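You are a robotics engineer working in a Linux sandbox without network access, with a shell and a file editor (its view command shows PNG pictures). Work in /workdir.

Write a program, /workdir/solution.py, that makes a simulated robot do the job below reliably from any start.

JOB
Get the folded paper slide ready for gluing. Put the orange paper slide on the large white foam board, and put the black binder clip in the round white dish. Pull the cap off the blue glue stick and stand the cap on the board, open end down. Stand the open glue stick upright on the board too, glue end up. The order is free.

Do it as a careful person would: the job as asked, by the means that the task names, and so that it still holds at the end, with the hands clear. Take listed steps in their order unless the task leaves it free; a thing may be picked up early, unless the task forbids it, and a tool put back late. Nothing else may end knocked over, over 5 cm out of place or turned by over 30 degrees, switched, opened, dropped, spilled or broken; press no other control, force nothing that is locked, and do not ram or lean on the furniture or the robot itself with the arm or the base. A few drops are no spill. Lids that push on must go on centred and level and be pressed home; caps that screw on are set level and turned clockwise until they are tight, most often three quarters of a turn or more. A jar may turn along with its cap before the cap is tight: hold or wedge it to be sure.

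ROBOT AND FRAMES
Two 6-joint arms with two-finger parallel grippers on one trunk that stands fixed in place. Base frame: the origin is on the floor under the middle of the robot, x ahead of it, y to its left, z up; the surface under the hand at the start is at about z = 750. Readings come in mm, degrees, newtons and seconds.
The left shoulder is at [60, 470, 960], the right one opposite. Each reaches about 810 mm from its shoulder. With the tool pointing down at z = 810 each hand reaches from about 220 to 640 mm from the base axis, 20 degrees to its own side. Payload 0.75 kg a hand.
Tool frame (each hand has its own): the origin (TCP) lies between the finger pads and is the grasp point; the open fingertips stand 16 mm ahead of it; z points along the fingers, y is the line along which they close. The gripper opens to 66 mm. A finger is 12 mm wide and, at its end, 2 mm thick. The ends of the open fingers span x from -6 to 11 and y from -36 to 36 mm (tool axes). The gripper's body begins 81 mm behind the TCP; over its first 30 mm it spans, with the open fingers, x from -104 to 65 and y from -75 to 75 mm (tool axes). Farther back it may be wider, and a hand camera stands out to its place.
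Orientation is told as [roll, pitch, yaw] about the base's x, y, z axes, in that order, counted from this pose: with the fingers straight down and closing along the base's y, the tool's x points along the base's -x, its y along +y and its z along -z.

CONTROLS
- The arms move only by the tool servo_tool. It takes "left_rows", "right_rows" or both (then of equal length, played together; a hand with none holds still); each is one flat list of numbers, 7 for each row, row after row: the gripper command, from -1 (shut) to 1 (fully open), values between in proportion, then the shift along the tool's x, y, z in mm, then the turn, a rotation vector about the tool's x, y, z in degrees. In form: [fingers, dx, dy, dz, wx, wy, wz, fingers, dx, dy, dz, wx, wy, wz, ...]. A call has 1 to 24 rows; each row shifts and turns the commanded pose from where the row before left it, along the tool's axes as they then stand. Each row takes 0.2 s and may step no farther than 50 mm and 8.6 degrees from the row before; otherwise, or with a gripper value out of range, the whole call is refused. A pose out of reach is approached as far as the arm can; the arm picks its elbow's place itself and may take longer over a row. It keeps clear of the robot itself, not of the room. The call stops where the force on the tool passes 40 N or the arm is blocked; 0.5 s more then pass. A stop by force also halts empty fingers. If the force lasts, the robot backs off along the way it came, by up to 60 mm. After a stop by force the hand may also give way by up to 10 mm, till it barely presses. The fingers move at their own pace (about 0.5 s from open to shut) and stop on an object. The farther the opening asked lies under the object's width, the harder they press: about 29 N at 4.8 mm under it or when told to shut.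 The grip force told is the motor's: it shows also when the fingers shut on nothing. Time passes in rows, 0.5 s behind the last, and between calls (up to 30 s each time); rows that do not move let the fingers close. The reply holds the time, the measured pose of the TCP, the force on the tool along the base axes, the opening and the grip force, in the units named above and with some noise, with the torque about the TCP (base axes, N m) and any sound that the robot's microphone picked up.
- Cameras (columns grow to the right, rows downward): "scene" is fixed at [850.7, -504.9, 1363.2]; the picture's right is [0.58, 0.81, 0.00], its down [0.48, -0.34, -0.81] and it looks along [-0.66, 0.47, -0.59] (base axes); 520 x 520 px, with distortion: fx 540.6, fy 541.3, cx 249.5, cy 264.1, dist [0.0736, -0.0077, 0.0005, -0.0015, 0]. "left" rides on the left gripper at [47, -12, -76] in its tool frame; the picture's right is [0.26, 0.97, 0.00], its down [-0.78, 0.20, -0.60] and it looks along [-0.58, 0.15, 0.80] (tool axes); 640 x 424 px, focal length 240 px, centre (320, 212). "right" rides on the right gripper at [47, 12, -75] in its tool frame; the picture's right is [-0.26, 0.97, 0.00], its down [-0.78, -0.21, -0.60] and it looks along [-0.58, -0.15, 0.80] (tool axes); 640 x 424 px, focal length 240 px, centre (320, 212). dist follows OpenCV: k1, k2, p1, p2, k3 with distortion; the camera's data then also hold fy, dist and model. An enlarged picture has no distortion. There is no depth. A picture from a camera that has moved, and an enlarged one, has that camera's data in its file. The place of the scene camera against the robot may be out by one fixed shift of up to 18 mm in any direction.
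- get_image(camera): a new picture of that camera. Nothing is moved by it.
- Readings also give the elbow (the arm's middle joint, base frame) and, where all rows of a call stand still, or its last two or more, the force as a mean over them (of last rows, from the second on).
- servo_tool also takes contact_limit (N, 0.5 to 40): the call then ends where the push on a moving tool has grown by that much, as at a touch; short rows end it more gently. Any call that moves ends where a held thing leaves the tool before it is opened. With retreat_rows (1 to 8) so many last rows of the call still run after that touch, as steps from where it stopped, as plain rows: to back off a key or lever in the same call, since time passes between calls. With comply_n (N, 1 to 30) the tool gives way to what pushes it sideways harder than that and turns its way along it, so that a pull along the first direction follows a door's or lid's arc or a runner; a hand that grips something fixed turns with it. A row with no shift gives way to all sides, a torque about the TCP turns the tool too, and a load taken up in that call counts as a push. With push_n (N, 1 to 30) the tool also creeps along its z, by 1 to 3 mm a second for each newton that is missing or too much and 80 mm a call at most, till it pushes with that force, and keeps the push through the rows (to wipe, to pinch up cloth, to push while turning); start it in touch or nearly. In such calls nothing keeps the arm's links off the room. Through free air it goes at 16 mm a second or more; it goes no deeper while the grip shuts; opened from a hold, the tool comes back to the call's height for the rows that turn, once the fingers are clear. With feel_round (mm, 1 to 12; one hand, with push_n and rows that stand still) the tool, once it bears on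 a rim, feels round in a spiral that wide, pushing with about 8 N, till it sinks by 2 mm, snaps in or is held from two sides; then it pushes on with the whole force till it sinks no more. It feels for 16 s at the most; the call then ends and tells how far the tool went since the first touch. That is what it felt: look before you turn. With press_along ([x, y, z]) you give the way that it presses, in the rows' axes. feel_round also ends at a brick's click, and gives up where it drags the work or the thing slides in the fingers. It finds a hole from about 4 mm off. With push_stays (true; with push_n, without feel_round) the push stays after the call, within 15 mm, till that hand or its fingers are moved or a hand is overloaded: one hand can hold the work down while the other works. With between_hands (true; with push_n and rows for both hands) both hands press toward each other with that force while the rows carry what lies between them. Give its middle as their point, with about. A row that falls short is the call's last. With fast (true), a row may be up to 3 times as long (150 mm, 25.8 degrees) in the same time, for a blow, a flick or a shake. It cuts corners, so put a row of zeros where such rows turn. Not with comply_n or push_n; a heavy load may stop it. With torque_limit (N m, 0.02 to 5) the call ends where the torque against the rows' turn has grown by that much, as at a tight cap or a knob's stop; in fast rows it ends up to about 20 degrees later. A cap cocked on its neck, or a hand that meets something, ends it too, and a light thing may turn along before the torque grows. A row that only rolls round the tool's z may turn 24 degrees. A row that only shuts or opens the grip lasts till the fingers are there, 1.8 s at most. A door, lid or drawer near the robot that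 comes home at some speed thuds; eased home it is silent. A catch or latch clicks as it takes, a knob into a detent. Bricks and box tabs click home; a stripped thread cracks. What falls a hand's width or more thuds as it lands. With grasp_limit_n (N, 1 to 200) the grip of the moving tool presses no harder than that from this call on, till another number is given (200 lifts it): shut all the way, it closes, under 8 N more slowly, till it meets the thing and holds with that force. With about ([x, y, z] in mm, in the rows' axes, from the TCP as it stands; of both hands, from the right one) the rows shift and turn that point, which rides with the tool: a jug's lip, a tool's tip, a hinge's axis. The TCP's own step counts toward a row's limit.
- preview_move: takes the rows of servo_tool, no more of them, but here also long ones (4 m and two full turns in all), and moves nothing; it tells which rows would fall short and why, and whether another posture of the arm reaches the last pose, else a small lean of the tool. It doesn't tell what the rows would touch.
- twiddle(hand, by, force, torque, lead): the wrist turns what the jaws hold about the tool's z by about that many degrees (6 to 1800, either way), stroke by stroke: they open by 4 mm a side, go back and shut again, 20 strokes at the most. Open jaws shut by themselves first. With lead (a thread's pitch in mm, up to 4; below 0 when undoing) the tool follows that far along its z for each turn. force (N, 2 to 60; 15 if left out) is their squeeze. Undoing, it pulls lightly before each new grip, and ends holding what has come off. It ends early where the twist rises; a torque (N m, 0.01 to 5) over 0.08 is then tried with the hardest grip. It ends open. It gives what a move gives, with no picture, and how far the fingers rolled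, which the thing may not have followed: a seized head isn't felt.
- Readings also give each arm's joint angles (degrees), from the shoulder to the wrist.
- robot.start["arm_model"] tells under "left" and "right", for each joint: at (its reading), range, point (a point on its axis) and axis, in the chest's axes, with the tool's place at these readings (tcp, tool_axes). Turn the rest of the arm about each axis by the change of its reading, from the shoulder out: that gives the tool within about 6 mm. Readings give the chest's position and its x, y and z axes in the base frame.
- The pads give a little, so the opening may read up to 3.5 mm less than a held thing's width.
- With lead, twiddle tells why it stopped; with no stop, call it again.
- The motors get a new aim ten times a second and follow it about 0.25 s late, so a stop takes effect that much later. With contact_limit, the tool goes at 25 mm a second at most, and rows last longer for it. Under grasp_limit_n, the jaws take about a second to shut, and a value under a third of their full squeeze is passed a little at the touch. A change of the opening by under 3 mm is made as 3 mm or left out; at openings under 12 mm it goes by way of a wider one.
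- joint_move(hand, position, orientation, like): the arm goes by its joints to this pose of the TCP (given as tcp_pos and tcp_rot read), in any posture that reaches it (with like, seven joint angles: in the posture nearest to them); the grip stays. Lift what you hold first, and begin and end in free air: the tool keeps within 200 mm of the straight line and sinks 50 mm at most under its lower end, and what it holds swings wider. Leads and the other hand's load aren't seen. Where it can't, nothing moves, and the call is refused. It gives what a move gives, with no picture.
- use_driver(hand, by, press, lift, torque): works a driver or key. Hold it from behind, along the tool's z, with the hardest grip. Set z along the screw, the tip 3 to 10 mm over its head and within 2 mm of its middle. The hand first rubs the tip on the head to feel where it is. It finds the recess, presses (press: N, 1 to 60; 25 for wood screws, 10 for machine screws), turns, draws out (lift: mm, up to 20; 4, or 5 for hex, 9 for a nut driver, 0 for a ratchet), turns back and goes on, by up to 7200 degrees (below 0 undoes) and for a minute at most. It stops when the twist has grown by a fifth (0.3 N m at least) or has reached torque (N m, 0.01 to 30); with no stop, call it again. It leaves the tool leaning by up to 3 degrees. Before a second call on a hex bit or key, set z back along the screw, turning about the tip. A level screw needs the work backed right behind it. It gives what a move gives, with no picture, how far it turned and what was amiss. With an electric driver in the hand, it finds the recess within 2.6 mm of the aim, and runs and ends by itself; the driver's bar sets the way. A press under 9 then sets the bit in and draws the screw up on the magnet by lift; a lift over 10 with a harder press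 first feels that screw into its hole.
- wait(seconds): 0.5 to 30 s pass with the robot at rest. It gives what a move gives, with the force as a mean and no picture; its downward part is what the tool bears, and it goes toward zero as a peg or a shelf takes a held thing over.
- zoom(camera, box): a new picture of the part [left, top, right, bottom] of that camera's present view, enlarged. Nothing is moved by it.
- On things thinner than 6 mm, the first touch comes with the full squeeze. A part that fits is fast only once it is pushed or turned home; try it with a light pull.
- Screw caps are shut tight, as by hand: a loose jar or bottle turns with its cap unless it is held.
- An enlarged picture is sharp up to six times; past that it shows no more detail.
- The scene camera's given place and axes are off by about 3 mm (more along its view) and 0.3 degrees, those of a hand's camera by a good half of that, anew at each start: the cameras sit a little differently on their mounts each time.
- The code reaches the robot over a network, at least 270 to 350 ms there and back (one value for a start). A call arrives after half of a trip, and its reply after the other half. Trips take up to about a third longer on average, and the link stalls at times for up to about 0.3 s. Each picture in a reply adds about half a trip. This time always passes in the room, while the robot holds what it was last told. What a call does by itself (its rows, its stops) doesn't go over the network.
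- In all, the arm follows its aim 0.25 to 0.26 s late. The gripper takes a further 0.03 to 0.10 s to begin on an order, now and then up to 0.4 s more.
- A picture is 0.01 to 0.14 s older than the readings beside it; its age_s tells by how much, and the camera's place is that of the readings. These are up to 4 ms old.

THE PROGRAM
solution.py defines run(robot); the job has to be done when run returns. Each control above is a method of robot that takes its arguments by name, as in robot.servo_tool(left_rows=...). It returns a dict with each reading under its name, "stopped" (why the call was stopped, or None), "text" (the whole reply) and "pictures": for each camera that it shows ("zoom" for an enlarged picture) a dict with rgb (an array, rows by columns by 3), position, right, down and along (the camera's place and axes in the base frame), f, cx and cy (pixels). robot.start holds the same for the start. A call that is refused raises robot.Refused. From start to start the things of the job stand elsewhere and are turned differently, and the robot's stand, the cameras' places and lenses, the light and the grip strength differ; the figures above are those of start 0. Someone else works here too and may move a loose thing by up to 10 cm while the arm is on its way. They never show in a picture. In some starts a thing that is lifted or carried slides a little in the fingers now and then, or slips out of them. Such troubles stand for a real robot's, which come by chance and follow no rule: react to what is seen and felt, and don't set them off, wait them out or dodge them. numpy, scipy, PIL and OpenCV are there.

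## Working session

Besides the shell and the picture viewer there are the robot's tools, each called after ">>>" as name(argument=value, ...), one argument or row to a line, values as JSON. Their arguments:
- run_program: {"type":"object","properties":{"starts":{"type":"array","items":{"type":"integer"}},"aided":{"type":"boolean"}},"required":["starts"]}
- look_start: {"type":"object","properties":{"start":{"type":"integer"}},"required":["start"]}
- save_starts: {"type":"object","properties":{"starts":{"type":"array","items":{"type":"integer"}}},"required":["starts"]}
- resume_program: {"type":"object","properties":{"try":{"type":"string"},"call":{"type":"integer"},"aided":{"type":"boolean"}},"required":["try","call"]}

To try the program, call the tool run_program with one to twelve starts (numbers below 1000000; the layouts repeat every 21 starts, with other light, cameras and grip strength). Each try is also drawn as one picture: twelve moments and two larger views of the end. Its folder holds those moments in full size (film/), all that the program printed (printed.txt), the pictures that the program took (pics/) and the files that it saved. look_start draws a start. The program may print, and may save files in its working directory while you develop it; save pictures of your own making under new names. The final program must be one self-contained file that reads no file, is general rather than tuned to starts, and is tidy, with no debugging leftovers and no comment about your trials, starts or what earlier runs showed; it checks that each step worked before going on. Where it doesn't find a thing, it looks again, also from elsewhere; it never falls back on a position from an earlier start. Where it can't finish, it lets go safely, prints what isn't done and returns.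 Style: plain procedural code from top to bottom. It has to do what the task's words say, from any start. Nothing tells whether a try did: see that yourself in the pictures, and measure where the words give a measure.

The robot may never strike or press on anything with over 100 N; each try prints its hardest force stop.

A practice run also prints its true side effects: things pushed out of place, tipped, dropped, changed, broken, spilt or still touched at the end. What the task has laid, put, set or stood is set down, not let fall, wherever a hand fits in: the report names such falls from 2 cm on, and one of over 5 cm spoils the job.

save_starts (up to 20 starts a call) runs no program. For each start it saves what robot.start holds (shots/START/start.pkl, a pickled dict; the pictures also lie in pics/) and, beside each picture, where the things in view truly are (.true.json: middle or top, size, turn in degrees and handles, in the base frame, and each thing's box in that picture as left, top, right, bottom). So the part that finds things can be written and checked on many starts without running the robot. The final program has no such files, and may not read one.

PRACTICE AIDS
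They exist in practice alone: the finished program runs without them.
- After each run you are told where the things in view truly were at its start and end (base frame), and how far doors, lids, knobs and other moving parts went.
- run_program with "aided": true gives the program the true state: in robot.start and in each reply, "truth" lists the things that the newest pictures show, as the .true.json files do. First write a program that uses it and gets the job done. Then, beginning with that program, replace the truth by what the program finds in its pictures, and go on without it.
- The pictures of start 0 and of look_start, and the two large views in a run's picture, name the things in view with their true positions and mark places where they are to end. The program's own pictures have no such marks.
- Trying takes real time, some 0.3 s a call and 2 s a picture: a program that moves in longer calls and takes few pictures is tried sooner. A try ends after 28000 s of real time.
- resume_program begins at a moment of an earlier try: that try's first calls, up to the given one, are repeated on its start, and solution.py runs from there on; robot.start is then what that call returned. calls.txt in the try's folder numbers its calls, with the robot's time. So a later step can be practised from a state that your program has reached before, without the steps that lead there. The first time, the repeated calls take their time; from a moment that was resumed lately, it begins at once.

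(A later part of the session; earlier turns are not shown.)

>>> run_program(
  starts=[1,3,9,13,14,16],
  aided=true,
)

```text
start 1: the program ran to its end; ended at 131 s after 92 calls; force stops 0; side effects: none; picture: runs/007_start1/film.png
truly, at the start (base frame, mm): paper slide middle [556.0, 13.0, 761.0], its own corners [[500.0, 58.0, 758.0], [485.0, 23.0, 758.0], [594.0, -18.0, 750.0], [605.0, 7.0, 750.0]], 75% lying open; foam base board top [370.0, 150.0, 755.0], turned -90.0 degrees; binder clip middle [580.0, -67.0, 758.0], turned 158.0 degrees; ramekin middle [344.0, -186.0, 773.0], turned 91.0 degrees; glue stick middle [430.0, -80.0, 791.0], turned -90.0 degrees; glue stick cap middle [430.0, -80.0, 822.0], turned -90.0 degrees; foam base board middle [370.0, 150.0, 752.0], turned -90.0 degrees; blue glue stick knob middle [430.0, -80.0, 756.0], turned to -0.0 degrees (shut 0.0, open 720.0); black binder clip upper wire middle [574.0, -65.0, 766.0], turned to -0.0 degrees (shut 0.0, open 160.0); black binder clip lower wire middle [569.0, -63.0, 751.0], turned to -0.0 degrees (shut 0.0, open 160.0); black binder clip jaw middle [582.0, -68.0, 758.0], turned to -0.0 degrees (shut 0.0, open 38.0); paper swim ring middle [593.0, -152.0, 750.0], its own corners [[582.0, -141.0, 750.0], [582.0, -163.0, 750.0], [604.0, -163.0, 750.0], [604.0, -141.0, 750.0]], 100% lying open; paper air bed middle [596.0, -148.0, 750.0], its own corners [[580.0, -143.0, 750.0], [586.0, -162.0, 750.0], [616.0, -151.0, 750.0], [610.0, -133.0, 750.0]], 100% lying open
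truly, at the end (base frame, mm): paper slide middle [556.0, 13.0, 761.0], its own corners [[500.0, 58.0, 758.0], [485.0, 23.0, 758.0], [594.0, -18.0, 750.0], [605.0, 7.0, 750.0]], 75% lying open; foam base board top [370.0, 150.0, 755.0], turned -90.0 degrees; binder clip middle [580.0, -67.0, 758.0], turned 158.0 degrees; ramekin middle [344.0, -186.0, 773.0], turned 91.0 degrees; glue stick middle [430.0, -80.0, 791.0], turned -90.0 degrees; glue stick cap middle [430.0, -80.0, 822.0], turned -90.0 degrees; blue glue stick knob middle [430.0, -80.0, 756.0], turned to -0.0 degrees (shut 0.0, open 720.0); black binder clip upper wire middle [574.0, -65.0, 766.0], turned to -0.0 degrees (shut 0.0, open 160.0); paper swim ring middle [593.0, -152.0, 750.0], its own corners [[582.0, -141.0, 750.0], [582.0, -163.0, 750.0], [604.0, -163.0, 750.0], [604.0, -141.0, 750.0]], 100% lying open; black binder clip lower wire middle [569.0, -63.0, 751.0], turned to -0.0 degrees (shut 0.0, open 160.0); paper air bed middle [596.0, -148.0, 750.0], its own corners [[580.0, -143.0, 750.0], [586.0, -162.0, 750.0], [616.0, -151.0, 750.0], [610.0, -133.0, 750.0]], 100% lying open; black binder clip jaw middle [582.0, -68.0, 758.0], turned to -0.0 degrees (shut 0.0, open 38.0); paper parasol middle [662.0, -176.0, 774.0], turned -75.0 degrees; foam base board middle [370.0, 150.0, 752.0], turned -90.0 degrees; sky blue pencil middle [760.0, -38.0, 753.0], turned 2.0 degrees; coloured pencil middle [756.0, -22.0, 753.0], turned 3.0 degrees
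truly, parts that move: blue glue stick knob turns from 0 (shut) to 720 (open) degrees: -0 at the start, -0 to -0 on the way, -0 at the end; black binder clip upper wire turns from 0 (shut) to 160 (open) degrees: -0 at the start, -0 to -0 on the way, -0 at the end; black binder clip lower wire turns from 0 (shut) to 160 (open) degrees: -0 at the start, -0 to -0 on the way, -0 at the end; black binder clip jaw turns from 0 (shut) to 38 (open) degrees: -0 at the start, -0 to -0 on the way, -0 at the end
map 13.124336957931519
left True
right True
settle 1.7
[ 8.5  -5.02 -7.66 -0.   -0.1   0.62]

start 3: the program ran to its end; ended at 135 s after 95 calls; force stops 0; side effects: none; picture: runs/007_start3/film.png
truly, at the start (base frame, mm): paper slide middle [506.0, 113.0, 761.0], its own corners [[450.0, 158.0, 758.0], [435.0, 123.0, 758.0], [544.0, 82.0, 750.0], [555.0, 107.0, 750.0]], 75% lying open; foam base board top [320.0, 250.0, 755.0], turned -90.0 degrees; binder clip middle [504.0, 51.0, 758.0], turned 115.0 degrees; ramekin middle [426.0, -148.0, 773.0], turned 105.0 degrees; glue stick middle [380.0, 20.0, 791.0], turned -90.0 degrees; glue stick cap middle [380.0, 20.0, 822.0], turned -90.0 degrees; foam base board middle [320.0, 250.0, 752.0], turned -90.0 degrees; blue glue stick knob middle [380.0, 20.0, 756.0], turned to -0.0 degrees (shut 0.0, open 720.0); paper pool middle [619.0, 335.0, 767.0], turned -80.0 degrees; black binder clip upper wire middle [501.0, 57.0, 766.0], turned to -0.0 degrees (shut 0.0, open 160.0); black binder clip lower wire middle [499.0, 62.0, 751.0], turned to -0.0 degrees (shut 0.0, open 160.0); black binder clip jaw middle [505.0, 49.0, 758.0], turned to -0.0 degrees (shut 0.0, open 38.0); craft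 paper sheet middle [512.0, 535.0, 750.0], its own corners [[411.0, 614.0, 750.0], [403.0, 467.0, 750.0], [613.0, 455.0, 750.0], [621.0, 603.0, 750.0]], 100% lying open; paper swim ring middle [543.0, -52.0, 750.0], its own corners [[532.0, -41.0, 750.0], [532.0, -63.0, 750.0], [554.0, -63.0, 750.0], [554.0, -41.0, 750.0]], 100% lying open; coloured pencil middle [711.0, 151.0, 753.0], turned 3.0 degrees; paper air bed middle [546.0, -48.0, 750.0], its own corners [[530.0, -43.0, 750.0], [536.0, -62.0, 750.0], [566.0, -51.0, 750.0], [560.0, -33.0, 750.0]], 100% lying open
truly, at the end (base frame, mm): paper slide middle [506.0, 113.0, 761.0], its own corners [[450.0, 158.0, 758.0], [435.0, 123.0, 758.0], [544.0, 82.0, 750.0], [555.0, 107.0, 750.0]], 75% lying open; foam base board top [320.0, 250.0, 755.0], turned -90.0 degrees; binder clip middle [504.0, 51.0, 758.0], turned 115.0 degrees; ramekin middle [426.0, -148.0, 773.0], turned 105.0 degrees; glue stick middle [380.0, 20.0, 791.0], turned -90.0 degrees; glue stick cap middle [380.0, 20.0, 822.0], turned -90.0 degrees; blue glue stick knob middle [380.0, 20.0, 756.0], turned to -0.0 degrees (shut 0.0, open 720.0); black binder clip upper wire middle [501.0, 57.0, 766.0], turned to -0.0 degrees (shut 0.0, open 160.0); black binder clip jaw middle [505.0, 49.0, 758.0], turned to -0.0 degrees (shut 0.0, open 38.0); black binder clip lower wire middle [499.0, 62.0, 751.0], turned to -0.0 degrees (shut 0.0, open 160.0); paper swim ring middle [543.0, -52.0, 750.0], its own corners [[532.0, -41.0, 750.0], [532.0, -63.0, 750.0], [554.0, -63.0, 750.0], [554.0, -41.0, 750.0]], 100% lying open; paper air bed middle [546.0, -48.0, 750.0], its own corners [[530.0, -43.0, 750.0], [536.0, -62.0, 750.0], [566.0, -51.0, 750.0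], [560.0, -33.0, 750.0]], 100% lying open; paper parasol middle [612.0, -76.0, 774.0], turned -75.0 degrees; wooden parasol stand middle [500.0, -295.0, 763.0], turned -90.0 degrees; foam base board middle [320.0, 250.0, 752.0], turned -90.0 degrees; paper swim ring middle [430.0, -335.0, 750.0], its own corners [[419.0, -324.0, 750.0], [419.0, -346.0, 750.0], [441.0, -346.0, 750.0], [441.0, -324.0, 750.0]], 100% lying open
truly, parts that move: blue glue stick knob turns from 0 (shut) to 720 (open) degrees: -0 at the start, -0 to -0 on the way, -0 at the end; black binder clip upper wire turns from 0 (shut) to 160 (open) degrees: -0 at the start, -0 to -0 on the way, -0 at the end; black binder clip lower wire turns from 0 (shut) to 160 (open) degrees: -0 at the start, -0 to -0 on the way, -0 at the end; black binder clip jaw turns from 0 (shut) to 38 (open) degrees: -0 at the start, -0 to -0 on the way, -0 at the end; hot glue rod slides from 0 (shut) to 45 (open) mm: 0 at the start, 0 to 0 on the way, 0 at the end; glue gun switch slides from 0 (shut) to 8 (open) mm: 0 at the start, 0 to 0 on the way, 0 at the end; glue gun trigger slides from 0 (shut) to 10 (open) mm: -0 at the start, -0 to -0 on the way, -0 at the end
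map 9.42637300491333
left True
right True
boardlow left unmatched
park left unmatched
[-7.77 -7.33 -7.42 -0.1  -0.06  0.75]

start 9: the program ran to its end; ended at 114 s after 83 calls; force stops 0; side effects: none; picture: runs/007_start9/film.png
truly, at the start (base frame, mm): paper slide middle [506.0, 113.0, 761.0], its own corners [[450.0, 158.0, 758.0], [435.0, 123.0, 758.0], [544.0, 82.0, 750.0], [555.0, 107.0, 750.0]], 75% lying open; foam base board top [320.0, 250.0, 755.0], turned -90.0 degrees; ramekin middle [285.0, -251.0, 773.0], turned -163.0 degrees; glue stick middle [380.0, 20.0, 791.0], turned -90.0 degrees; glue stick cap middle [380.0, 20.0, 822.0], turned -90.0 degrees; blue glue stick knob middle [380.0, 20.0, 756.0], turned to -0.0 degrees (shut 0.0, open 720.0); black binder clip upper wire middle [520.0, 32.0, 766.0], turned to -0.0 degrees (shut 0.0, open 160.0); black binder clip jaw middle [513.0, 37.0, 758.0], turned to -0.0 degrees (shut 0.0, open 38.0); paper swim ring middle [543.0, -52.0, 750.0], its own corners [[532.0, -41.0, 750.0], [532.0, -63.0, 750.0], [554.0, -63.0, 750.0], [554.0, -41.0, 750.0]], 100% lying open; paper air bed middle [546.0, -48.0, 750.0], its own corners [[530.0, -43.0, 750.0], [536.0, -62.0, 750.0], [566.0, -51.0, 750.0], [560.0, -33.0, 750.0]], 100% lying open; foam base board middle [320.0, 250.0, 752.0], turned -90.0 degrees; paper swim ring middle [435.0, -265.0, 750.0], its own corners [[424.0, -254.0, 750.0], [424.0, -276.0, 750.0], [446.0, -276.0, 750.0], [446.0, -254.0, 750.0]], 100% lying open; paper parasol middle [612.0, -76.0, 774.0], turned -75.0 degrees; wooden parasol stand middle [500.0, -295.0, 763.0], turned -90.0 degrees; paper swim ring middle [430.0, -335.0, 750.0], its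 own corners [[419.0, -324.0, 750.0], [419.0, -346.0, 750.0], [441.0, -346.0, 750.0], [441.0, -324.0, 750.0]], 100% lying open
truly, at the end (base frame, mm): paper slide middle [506.0, 113.0, 761.0], its own corners [[450.0, 158.0, 758.0], [435.0, 123.0, 758.0], [544.0, 82.0, 750.0], [555.0, 107.0, 750.0]], 75% lying open; foam base board top [320.0, 250.0, 755.0], turned -90.0 degrees; binder clip middle [515.0, 36.0, 758.0], turned -33.0 degrees; ramekin middle [285.0, -251.0, 773.0], turned -163.0 degrees; glue stick middle [380.0, 20.0, 791.0], turned -90.0 degrees; glue stick cap middle [380.0, 20.0, 822.0], turned -90.0 degrees; blue glue stick knob middle [380.0, 20.0, 756.0], turned to -0.0 degrees (shut 0.0, open 720.0); black binder clip upper wire middle [520.0, 32.0, 766.0], turned to -0.0 degrees (shut 0.0, open 160.0); black binder clip jaw middle [513.0, 37.0, 758.0], turned to -0.0 degrees (shut 0.0, open 38.0); paper swim ring middle [543.0, -52.0, 750.0], its own corners [[532.0, -41.0, 750.0], [532.0, -63.0, 750.0], [554.0, -63.0, 750.0], [554.0, -41.0, 750.0]], 100% lying open; black binder clip lower wire middle [525.0, 29.0, 751.0], turned to -0.0 degrees (shut 0.0, open 160.0); paper air bed middle [546.0, -48.0, 750.0], its own corners [[530.0, -43.0, 750.0], [536.0, -62.0, 750.0], [566.0, -51.0, 750.0], [560.0, -33.0, 750.0]], 100% lying open; paper swim ring middle [435.0, -265.0, 750.0], its own corners [[424.0, -254.0, 750.0], [424.0, -276.0, 750.0], [446.0, -276.0, 750.0], [446.0, -254.0, 750.0]], 100% lying open; paper parasol middle [612.0, -76.0, 774.0], turned -75.0 degrees; wooden parasol stand middle [500.0, -295.0, 763.0], turned -90.0 degrees; foam base board middle [320.0, 250.0, 752.0], turned -90.0 degrees
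truly, parts that move: blue glue stick knob turns from 0 (shut) to 720 (open) degrees: -0 at the start, -0 to -0 on the way, -0 at the end; black binder clip upper wire turns from 0 (shut) to 160 (open) degrees: -0 at the start, -0 to -0 on the way, -0 at the end; black binder clip jaw turns from 0 (shut) to 38 (open) degrees: -0 at the start, -0 to -0 on the way, -0 at the end; black binder clip lower wire turns from 0 (shut) to 160 (open) degrees: -0 at the start, -0 to -0 on the way, -0 at the end; glue gun switch slides from 0 (shut) to 8 (open) mm: 0 at the start, 0 to 0 on the way, 0 at the end; hot glue rod slides from 0 (shut) to 45 (open) mm: 0 at the start, 0 to 0 on the way, 0 at the end; glue gun trigger slides from 0 (shut) to 10 (open) mm: -0 at the start, -0 to -0 on the way, -0 at the end
map 9.165114641189575
left True
right True
boardlow left unmatched
park left unmatched
settle 1.8
[-3.08 -6.34 -4.53 -0.31  0.09  0.05]

start 13: the program ran to its end; ended at 124 s after 88 calls; force stops 0; side effects: none; picture: runs/007_start13/film.png
truly, at the start (base frame, mm): paper slide middle [506.0, 63.0, 761.0], its own corners [[450.0, 108.0, 758.0], [435.0, 73.0, 758.0], [544.0, 32.0, 750.0], [555.0, 57.0, 750.0]], 75% lying open; foam base board top [320.0, 200.0, 755.0], turned -90.0 degrees; binder clip middle [603.0, 135.0, 758.0], turned -70.0 degrees; ramekin middle [246.0, -256.0, 773.0], turned 125.0 degrees; glue stick middle [380.0, -30.0, 791.0], turned -90.0 degrees; glue stick cap middle [380.0, -30.0, 822.0], turned -90.0 degrees; foam base board middle [320.0, 200.0, 752.0], turned -90.0 degrees; blue glue stick knob middle [380.0, -30.0, 756.0], turned to -0.0 degrees (shut 0.0, open 720.0); paper swim ring middle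 [543.0, -102.0, 750.0], its own corners [[532.0, -91.0, 750.0], [532.0, -113.0, 750.0], [554.0, -113.0, 750.0], [554.0, -91.0, 750.0]], 100% lying open; paper air bed middle [546.0, -98.0, 750.0], its own corners [[530.0, -93.0, 750.0], [536.0, -112.0, 750.0], [566.0, -101.0, 750.0], [560.0, -83.0, 750.0]], 100% lying open; black binder clip upper wire middle [605.0, 129.0, 766.0], turned to -0.0 degrees (shut 0.0, open 160.0); black binder clip jaw middle [602.0, 137.0, 758.0], turned to -0.0 degrees (shut 0.0, open 38.0); paper swim ring middle [435.0, -315.0, 750.0], its own corners [[424.0, -304.0, 750.0], [424.0, -326.0, 750.0], [446.0, -326.0, 750.0], [446.0, -304.0, 750.0]], 100% lying open; paper pool middle [619.0, 285.0, 767.0], turned -80.0 degrees; paper parasol middle [612.0, -126.0, 774.0], turned -75.0 degrees; wooden parasol stand middle [500.0, -345.0, 763.0], turned -90.0 degrees
truly, at the end (base frame, mm): paper slide middle [506.0, 63.0, 761.0], its own corners [[450.0, 108.0, 758.0], [435.0, 73.0, 758.0], [544.0, 32.0, 750.0], [555.0, 57.0, 750.0]], 75% lying open; foam base board top [320.0, 200.0, 755.0], turned -90.0 degrees; binder clip middle [603.0, 135.0, 758.0], turned -70.0 degrees; ramekin middle [246.0, -256.0, 773.0], turned 125.0 degrees; glue stick middle [380.0, -30.0, 791.0], turned -90.0 degrees; glue stick cap middle [380.0, -30.0, 822.0], turned -90.0 degrees; blue glue stick knob middle [380.0, -30.0, 756.0], turned to -0.0 degrees (shut 0.0, open 720.0); paper swim ring middle [543.0, -102.0, 750.0], its own corners [[532.0, -91.0, 750.0], [532.0, -113.0, 750.0], [554.0, -113.0, 750.0], [554.0, -91.0, 750.0]], 100% lying open; paper air bed middle [546.0, -98.0, 750.0], its own corners [[530.0, -93.0, 750.0], [536.0, -112.0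, 750.0], [566.0, -101.0, 750.0], [560.0, -83.0, 750.0]], 100% lying open; paper swim ring middle [435.0, -315.0, 750.0], its own corners [[424.0, -304.0, 750.0], [424.0, -326.0, 750.0], [446.0, -326.0, 750.0], [446.0, -304.0, 750.0]], 100% lying open; paper parasol middle [612.0, -126.0, 774.0], turned -75.0 degrees; wooden parasol stand middle [500.0, -345.0, 763.0], turned -90.0 degrees; paper swim ring middle [430.0, -385.0, 750.0], its own corners [[419.0, -374.0, 750.0], [419.0, -396.0, 750.0], [441.0, -396.0, 750.0], [441.0, -374.0, 750.0]], 100% lying open; foam base board middle [320.0, 200.0, 752.0], turned -90.0 degrees; black binder clip upper wire middle [605.0, 129.0, 766.0], turned to -0.0 degrees (shut 0.0, open 160.0); black binder clip jaw middle [602.0, 137.0, 758.0], turned to -0.0 degrees (shut 0.0, open 38.0)
truly, parts that move: blue glue stick knob turns from 0 (shut) to 720 (open) degrees: -0 at the start, -0 to -0 on the way, -0 at the end; black binder clip upper wire turns from 0 (shut) to 160 (open) degrees: -0 at the start, -0 to -0 on the way, -0 at the end; black binder clip jaw turns from 0 (shut) to 38 (open) degrees: -0 at the start, -0 to -0 on the way, -0 at the end; black binder clip lower wire turns from 0 (shut) to 160 (open) degrees: -0 at the start, -0 to -0 on the way, -0 at the end; hot glue rod slides from 0 (shut) to 45 (open) mm: 0 at the start, 0 to 0 on the way, 0 at the end; glue gun switch slides from 0 (shut) to 8 (open) mm: 0 at the start, 0 to 0 on the way, 0 at the end; glue gun trigger slides from 0 (shut) to 10 (open) mm: -0 at the start, -0 to -0 on the way, -0 at the end
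map 9.497931241989136
left True
right True
settle 1.7
[-6.59 -4.64 -0.83  0.06 -0.1  -0.41]

start 14: the program ran to its end; ended at 113 s after 75 calls; force stops 0; side effects: none; picture: runs/007_start14/film.png
truly, at the start (base frame, mm): paper slide middle [506.0, 113.0, 761.0], its own corners [[450.0, 158.0, 758.0], [435.0, 123.0, 758.0], [544.0, 82.0, 750.0], [555.0, 107.0, 750.0]], 75% lying open; foam base board top [320.0, 250.0, 755.0], turned -90.0 degrees; binder clip middle [494.0, 20.0, 758.0], turned -24.0 degrees; ramekin middle [314.0, -80.0, 773.0], turned 72.0 degrees; glue stick middle [380.0, 20.0, 791.0], turned -90.0 degrees; glue stick cap middle [380.0, 20.0, 822.0], turned -90.0 degrees; blue glue stick knob middle [380.0, 20.0, 756.0], turned to -0.0 degrees (shut 0.0, open 720.0); black binder clip upper wire middle [500.0, 17.0, 766.0], turned to -0.0 degrees (shut 0.0, open 160.0); black binder clip jaw middle [492.0, 21.0, 758.0], turned to -0.0 degrees (shut 0.0, open 38.0); paper swim ring middle [543.0, -52.0, 750.0], its own corners [[532.0, -41.0, 750.0], [532.0, -63.0, 750.0], [554.0, -63.0, 750.0], [554.0, -41.0, 750.0]], 100% lying open; paper air bed middle [546.0, -48.0, 750.0], its own corners [[530.0, -43.0, 750.0], [536.0, -62.0, 750.0], [566.0, -51.0, 750.0], [560.0, -33.0, 750.0]], 100% lying open; foam base board middle [320.0, 250.0, 752.0], turned -90.0 degrees; paper swim ring middle [435.0, -265.0, 750.0], its own corners [[424.0, -254.0, 750.0], [424.0, -276.0, 750.0], [446.0, -276.0, 750.0], [446.0, -254.0, 750.0]], 100% lying open; paper parasol middle [612.0, -76.0, 774.0], turned -75.0 degrees; wooden parasol stand middle [500.0, -295.0, 763.0], turned -90.0 degrees; paper swim ring middle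 [430.0, -335.0, 750.0], its own corners [[419.0, -324.0, 750.0], [419.0, -346.0, 750.0], [441.0, -346.0, 750.0], [441.0, -324.0, 750.0]], 100% lying open
truly, at the end (base frame, mm): paper slide middle [506.0, 113.0, 761.0], its own corners [[450.0, 158.0, 758.0], [435.0, 123.0, 758.0], [544.0, 82.0, 750.0], [555.0, 107.0, 750.0]], 75% lying open; foam base board top [320.0, 250.0, 755.0], turned -90.0 degrees; binder clip middle [494.0, 20.0, 758.0], turned -24.0 degrees; ramekin middle [314.0, -80.0, 773.0], turned 72.0 degrees; glue stick middle [380.0, 20.0, 791.0], turned -90.0 degrees; glue stick cap middle [380.0, 20.0, 822.0], turned -90.0 degrees; blue glue stick knob middle [380.0, 20.0, 756.0], turned to -0.0 degrees (shut 0.0, open 720.0); black binder clip upper wire middle [500.0, 17.0, 766.0], turned to -0.0 degrees (shut 0.0, open 160.0); black binder clip jaw middle [492.0, 21.0, 758.0], turned to -0.0 degrees (shut 0.0, open 38.0); black binder clip lower wire middle [505.0, 15.0, 751.0], turned to -0.0 degrees (shut 0.0, open 160.0); paper swim ring middle [543.0, -52.0, 750.0], its own corners [[532.0, -41.0, 750.0], [532.0, -63.0, 750.0], [554.0, -63.0, 750.0], [554.0, -41.0, 750.0]], 100% lying open; paper air bed middle [546.0, -48.0, 750.0], its own corners [[530.0, -43.0, 750.0], [536.0, -62.0, 750.0], [566.0, -51.0, 750.0], [560.0, -33.0, 750.0]], 100% lying open; paper parasol middle [612.0, -76.0, 774.0], turned -75.0 degrees; wooden parasol stand middle [500.0, -295.0, 763.0], turned -90.0 degrees; foam base board middle [320.0, 250.0, 752.0], turned -90.0 degrees; paper swim ring middle [430.0, -335.0, 750.0], its own corners [[419.0, -324.0, 750.0], [419.0, -346.0, 750.0], [441.0, -346.0, 750.0], [441.0, -324.0, 750.0]], 100% lying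 open
truly, parts that move: blue glue stick knob turns from 0 (shut) to 720 (open) degrees: -0 at the start, -0 to -0 on the way, -0 at the end; black binder clip upper wire turns from 0 (shut) to 160 (open) degrees: -0 at the start, -0 to -0 on the way, -0 at the end; black binder clip jaw turns from 0 (shut) to 38 (open) degrees: -0 at the start, -0 to -0 on the way, -0 at the end; black binder clip lower wire turns from 0 (shut) to 160 (open) degrees: -0 at the start, -0 to -0 on the way, -0 at the end; hot glue rod slides from 0 (shut) to 45 (open) mm: 0 at the start, 0 to 0 on the way, 0 at the end; glue gun switch slides from 0 (shut) to 8 (open) mm: 0 at the start, 0 to 0 on the way, 0 at the end; glue gun trigger slides from 0 (shut) to 10 (open) mm: -0 at the start, -0 to -0 on the way, -0 at the end
map 4.80013108253479
left True
right True
[ 4.46 -1.22 -1.7   0.31 -0.12 -0.28]

start 16: the program ran to its end; ended at 105 s after 71 calls; force stops 0; side effects: none; picture: runs/007_start16/film.png
truly, at the start (base frame, mm): paper slide middle [506.0, 13.0, 761.0], its own corners [[450.0, 58.0, 758.0], [435.0, 23.0, 758.0], [544.0, -18.0, 750.0], [555.0, 7.0, 750.0]], 75% lying open; foam base board top [320.0, 150.0, 755.0], turned -90.0 degrees; binder clip middle [496.0, -61.0, 758.0], turned 68.0 degrees; ramekin middle [257.0, -283.0, 773.0], turned 39.0 degrees; glue stick middle [380.0, -80.0, 791.0], turned -90.0 degrees; foam base board middle [320.0, 150.0, 752.0], turned -90.0 degrees; glue stick cap middle [380.0, -80.0, 822.0], turned -90.0 degrees; blue glue stick knob middle [380.0, -80.0, 756.0], turned to -0.0 degrees (shut 0.0, open 720.0); paper pool middle [618.0, 235.0, 767.0], turned -80.0 degrees; black binder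 clip upper wire middle [498.0, -55.0, 766.0], turned to -0.0 degrees (shut 0.0, open 160.0); black binder clip lower wire middle [501.0, -50.0, 751.0], turned to -0.0 degrees (shut 0.0, open 160.0); black binder clip jaw middle [495.0, -63.0, 758.0], turned to -0.0 degrees (shut 0.0, open 38.0); craft paper sheet middle [512.0, 435.0, 750.0], its own corners [[411.0, 514.0, 750.0], [403.0, 367.0, 750.0], [613.0, 356.0, 750.0], [621.0, 503.0, 750.0]], 100% lying open; paper swim ring middle [543.0, -152.0, 750.0], its own corners [[532.0, -141.0, 750.0], [532.0, -163.0, 750.0], [554.0, -163.0, 750.0], [554.0, -141.0, 750.0]], 100% lying open; paper air bed middle [546.0, -148.0, 750.0], its own corners [[530.0, -143.0, 750.0], [536.0, -162.0, 750.0], [566.0, -151.0, 750.0], [560.0, -133.0, 750.0]], 100% lying open; paper swim ring middle [435.0, -365.0, 750.0], its own corners [[424.0, -354.0, 750.0], [424.0, -376.0, 750.0], [446.0, -376.0, 750.0], [446.0, -354.0, 750.0]], 100% lying open
truly, at the end (base frame, mm): paper slide middle [506.0, 13.0, 761.0], its own corners [[450.0, 58.0, 758.0], [435.0, 23.0, 758.0], [544.0, -18.0, 750.0], [555.0, 7.0, 750.0]], 75% lying open; foam base board top [320.0, 150.0, 755.0], turned -90.0 degrees; binder clip middle [496.0, -61.0, 758.0], turned 68.0 degrees; ramekin middle [338.0, -292.0, 773.0], turned 38.0 degrees; glue stick middle [380.0, -80.0, 791.0], turned -90.0 degrees; glue stick cap middle [380.0, -80.0, 822.0], turned -90.0 degrees; blue glue stick knob middle [380.0, -80.0, 756.0], turned to -0.0 degrees (shut 0.0, open 720.0); black binder clip jaw middle [495.0, -63.0, 758.0], turned to -0.0 degrees (shut 0.0, open 38.0); black binder clip upper wire middle [498.0, -55.0, 766.0], turned to -0.0 degrees (shut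 0.0, open 160.0); paper swim ring middle [543.0, -152.0, 750.0], its own corners [[532.0, -141.0, 750.0], [532.0, -163.0, 750.0], [554.0, -163.0, 750.0], [554.0, -141.0, 750.0]], 100% lying open; paper air bed middle [546.0, -148.0, 750.0], its own corners [[530.0, -143.0, 750.0], [536.0, -162.0, 750.0], [566.0, -151.0, 750.0], [560.0, -133.0, 750.0]], 100% lying open; paper swim ring middle [435.0, -365.0, 750.0], its own corners [[424.0, -354.0, 750.0], [424.0, -376.0, 750.0], [446.0, -376.0, 750.0], [446.0, -354.0, 750.0]], 100% lying open; paper parasol middle [612.0, -176.0, 774.0], turned -75.0 degrees; wooden parasol stand middle [500.0, -395.0, 763.0], turned -90.0 degrees; paper swim ring middle [430.0, -435.0, 750.0], its own corners [[419.0, -424.0, 750.0], [419.0, -446.0, 750.0], [441.0, -446.0, 750.0], [441.0, -424.0, 750.0]], 100% lying open; foam base board middle [320.0, 150.0, 752.0], turned -90.0 degrees
truly, parts that move: blue glue stick knob turns from 0 (shut) to 720 (open) degrees: -0 at the start, -0 to -0 on the way, -0 at the end; black binder clip upper wire turns from 0 (shut) to 160 (open) degrees: -0 at the start, -0 to -0 on the way, -0 at the end; black binder clip lower wire turns from 0 (shut) to 160 (open) degrees: -0 at the start, -0 to -0 on the way, -0 at the end; black binder clip jaw turns from 0 (shut) to 38 (open) degrees: -0 at the start, -0 to -0 on the way, -0 at the end; hot glue rod slides from 0 (shut) to 45 (open) mm: 0 at the start, 0 to 0 on the way, 0 at the end; glue gun switch slides from 0 (shut) to 8 (open) mm: 0 at the start, 0 to 0 on the way, 0 at the end
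map 10.346219301223755
left True
right True
[ 9.17 -1.81 -0.92  0.14  0.46  0.29]
```

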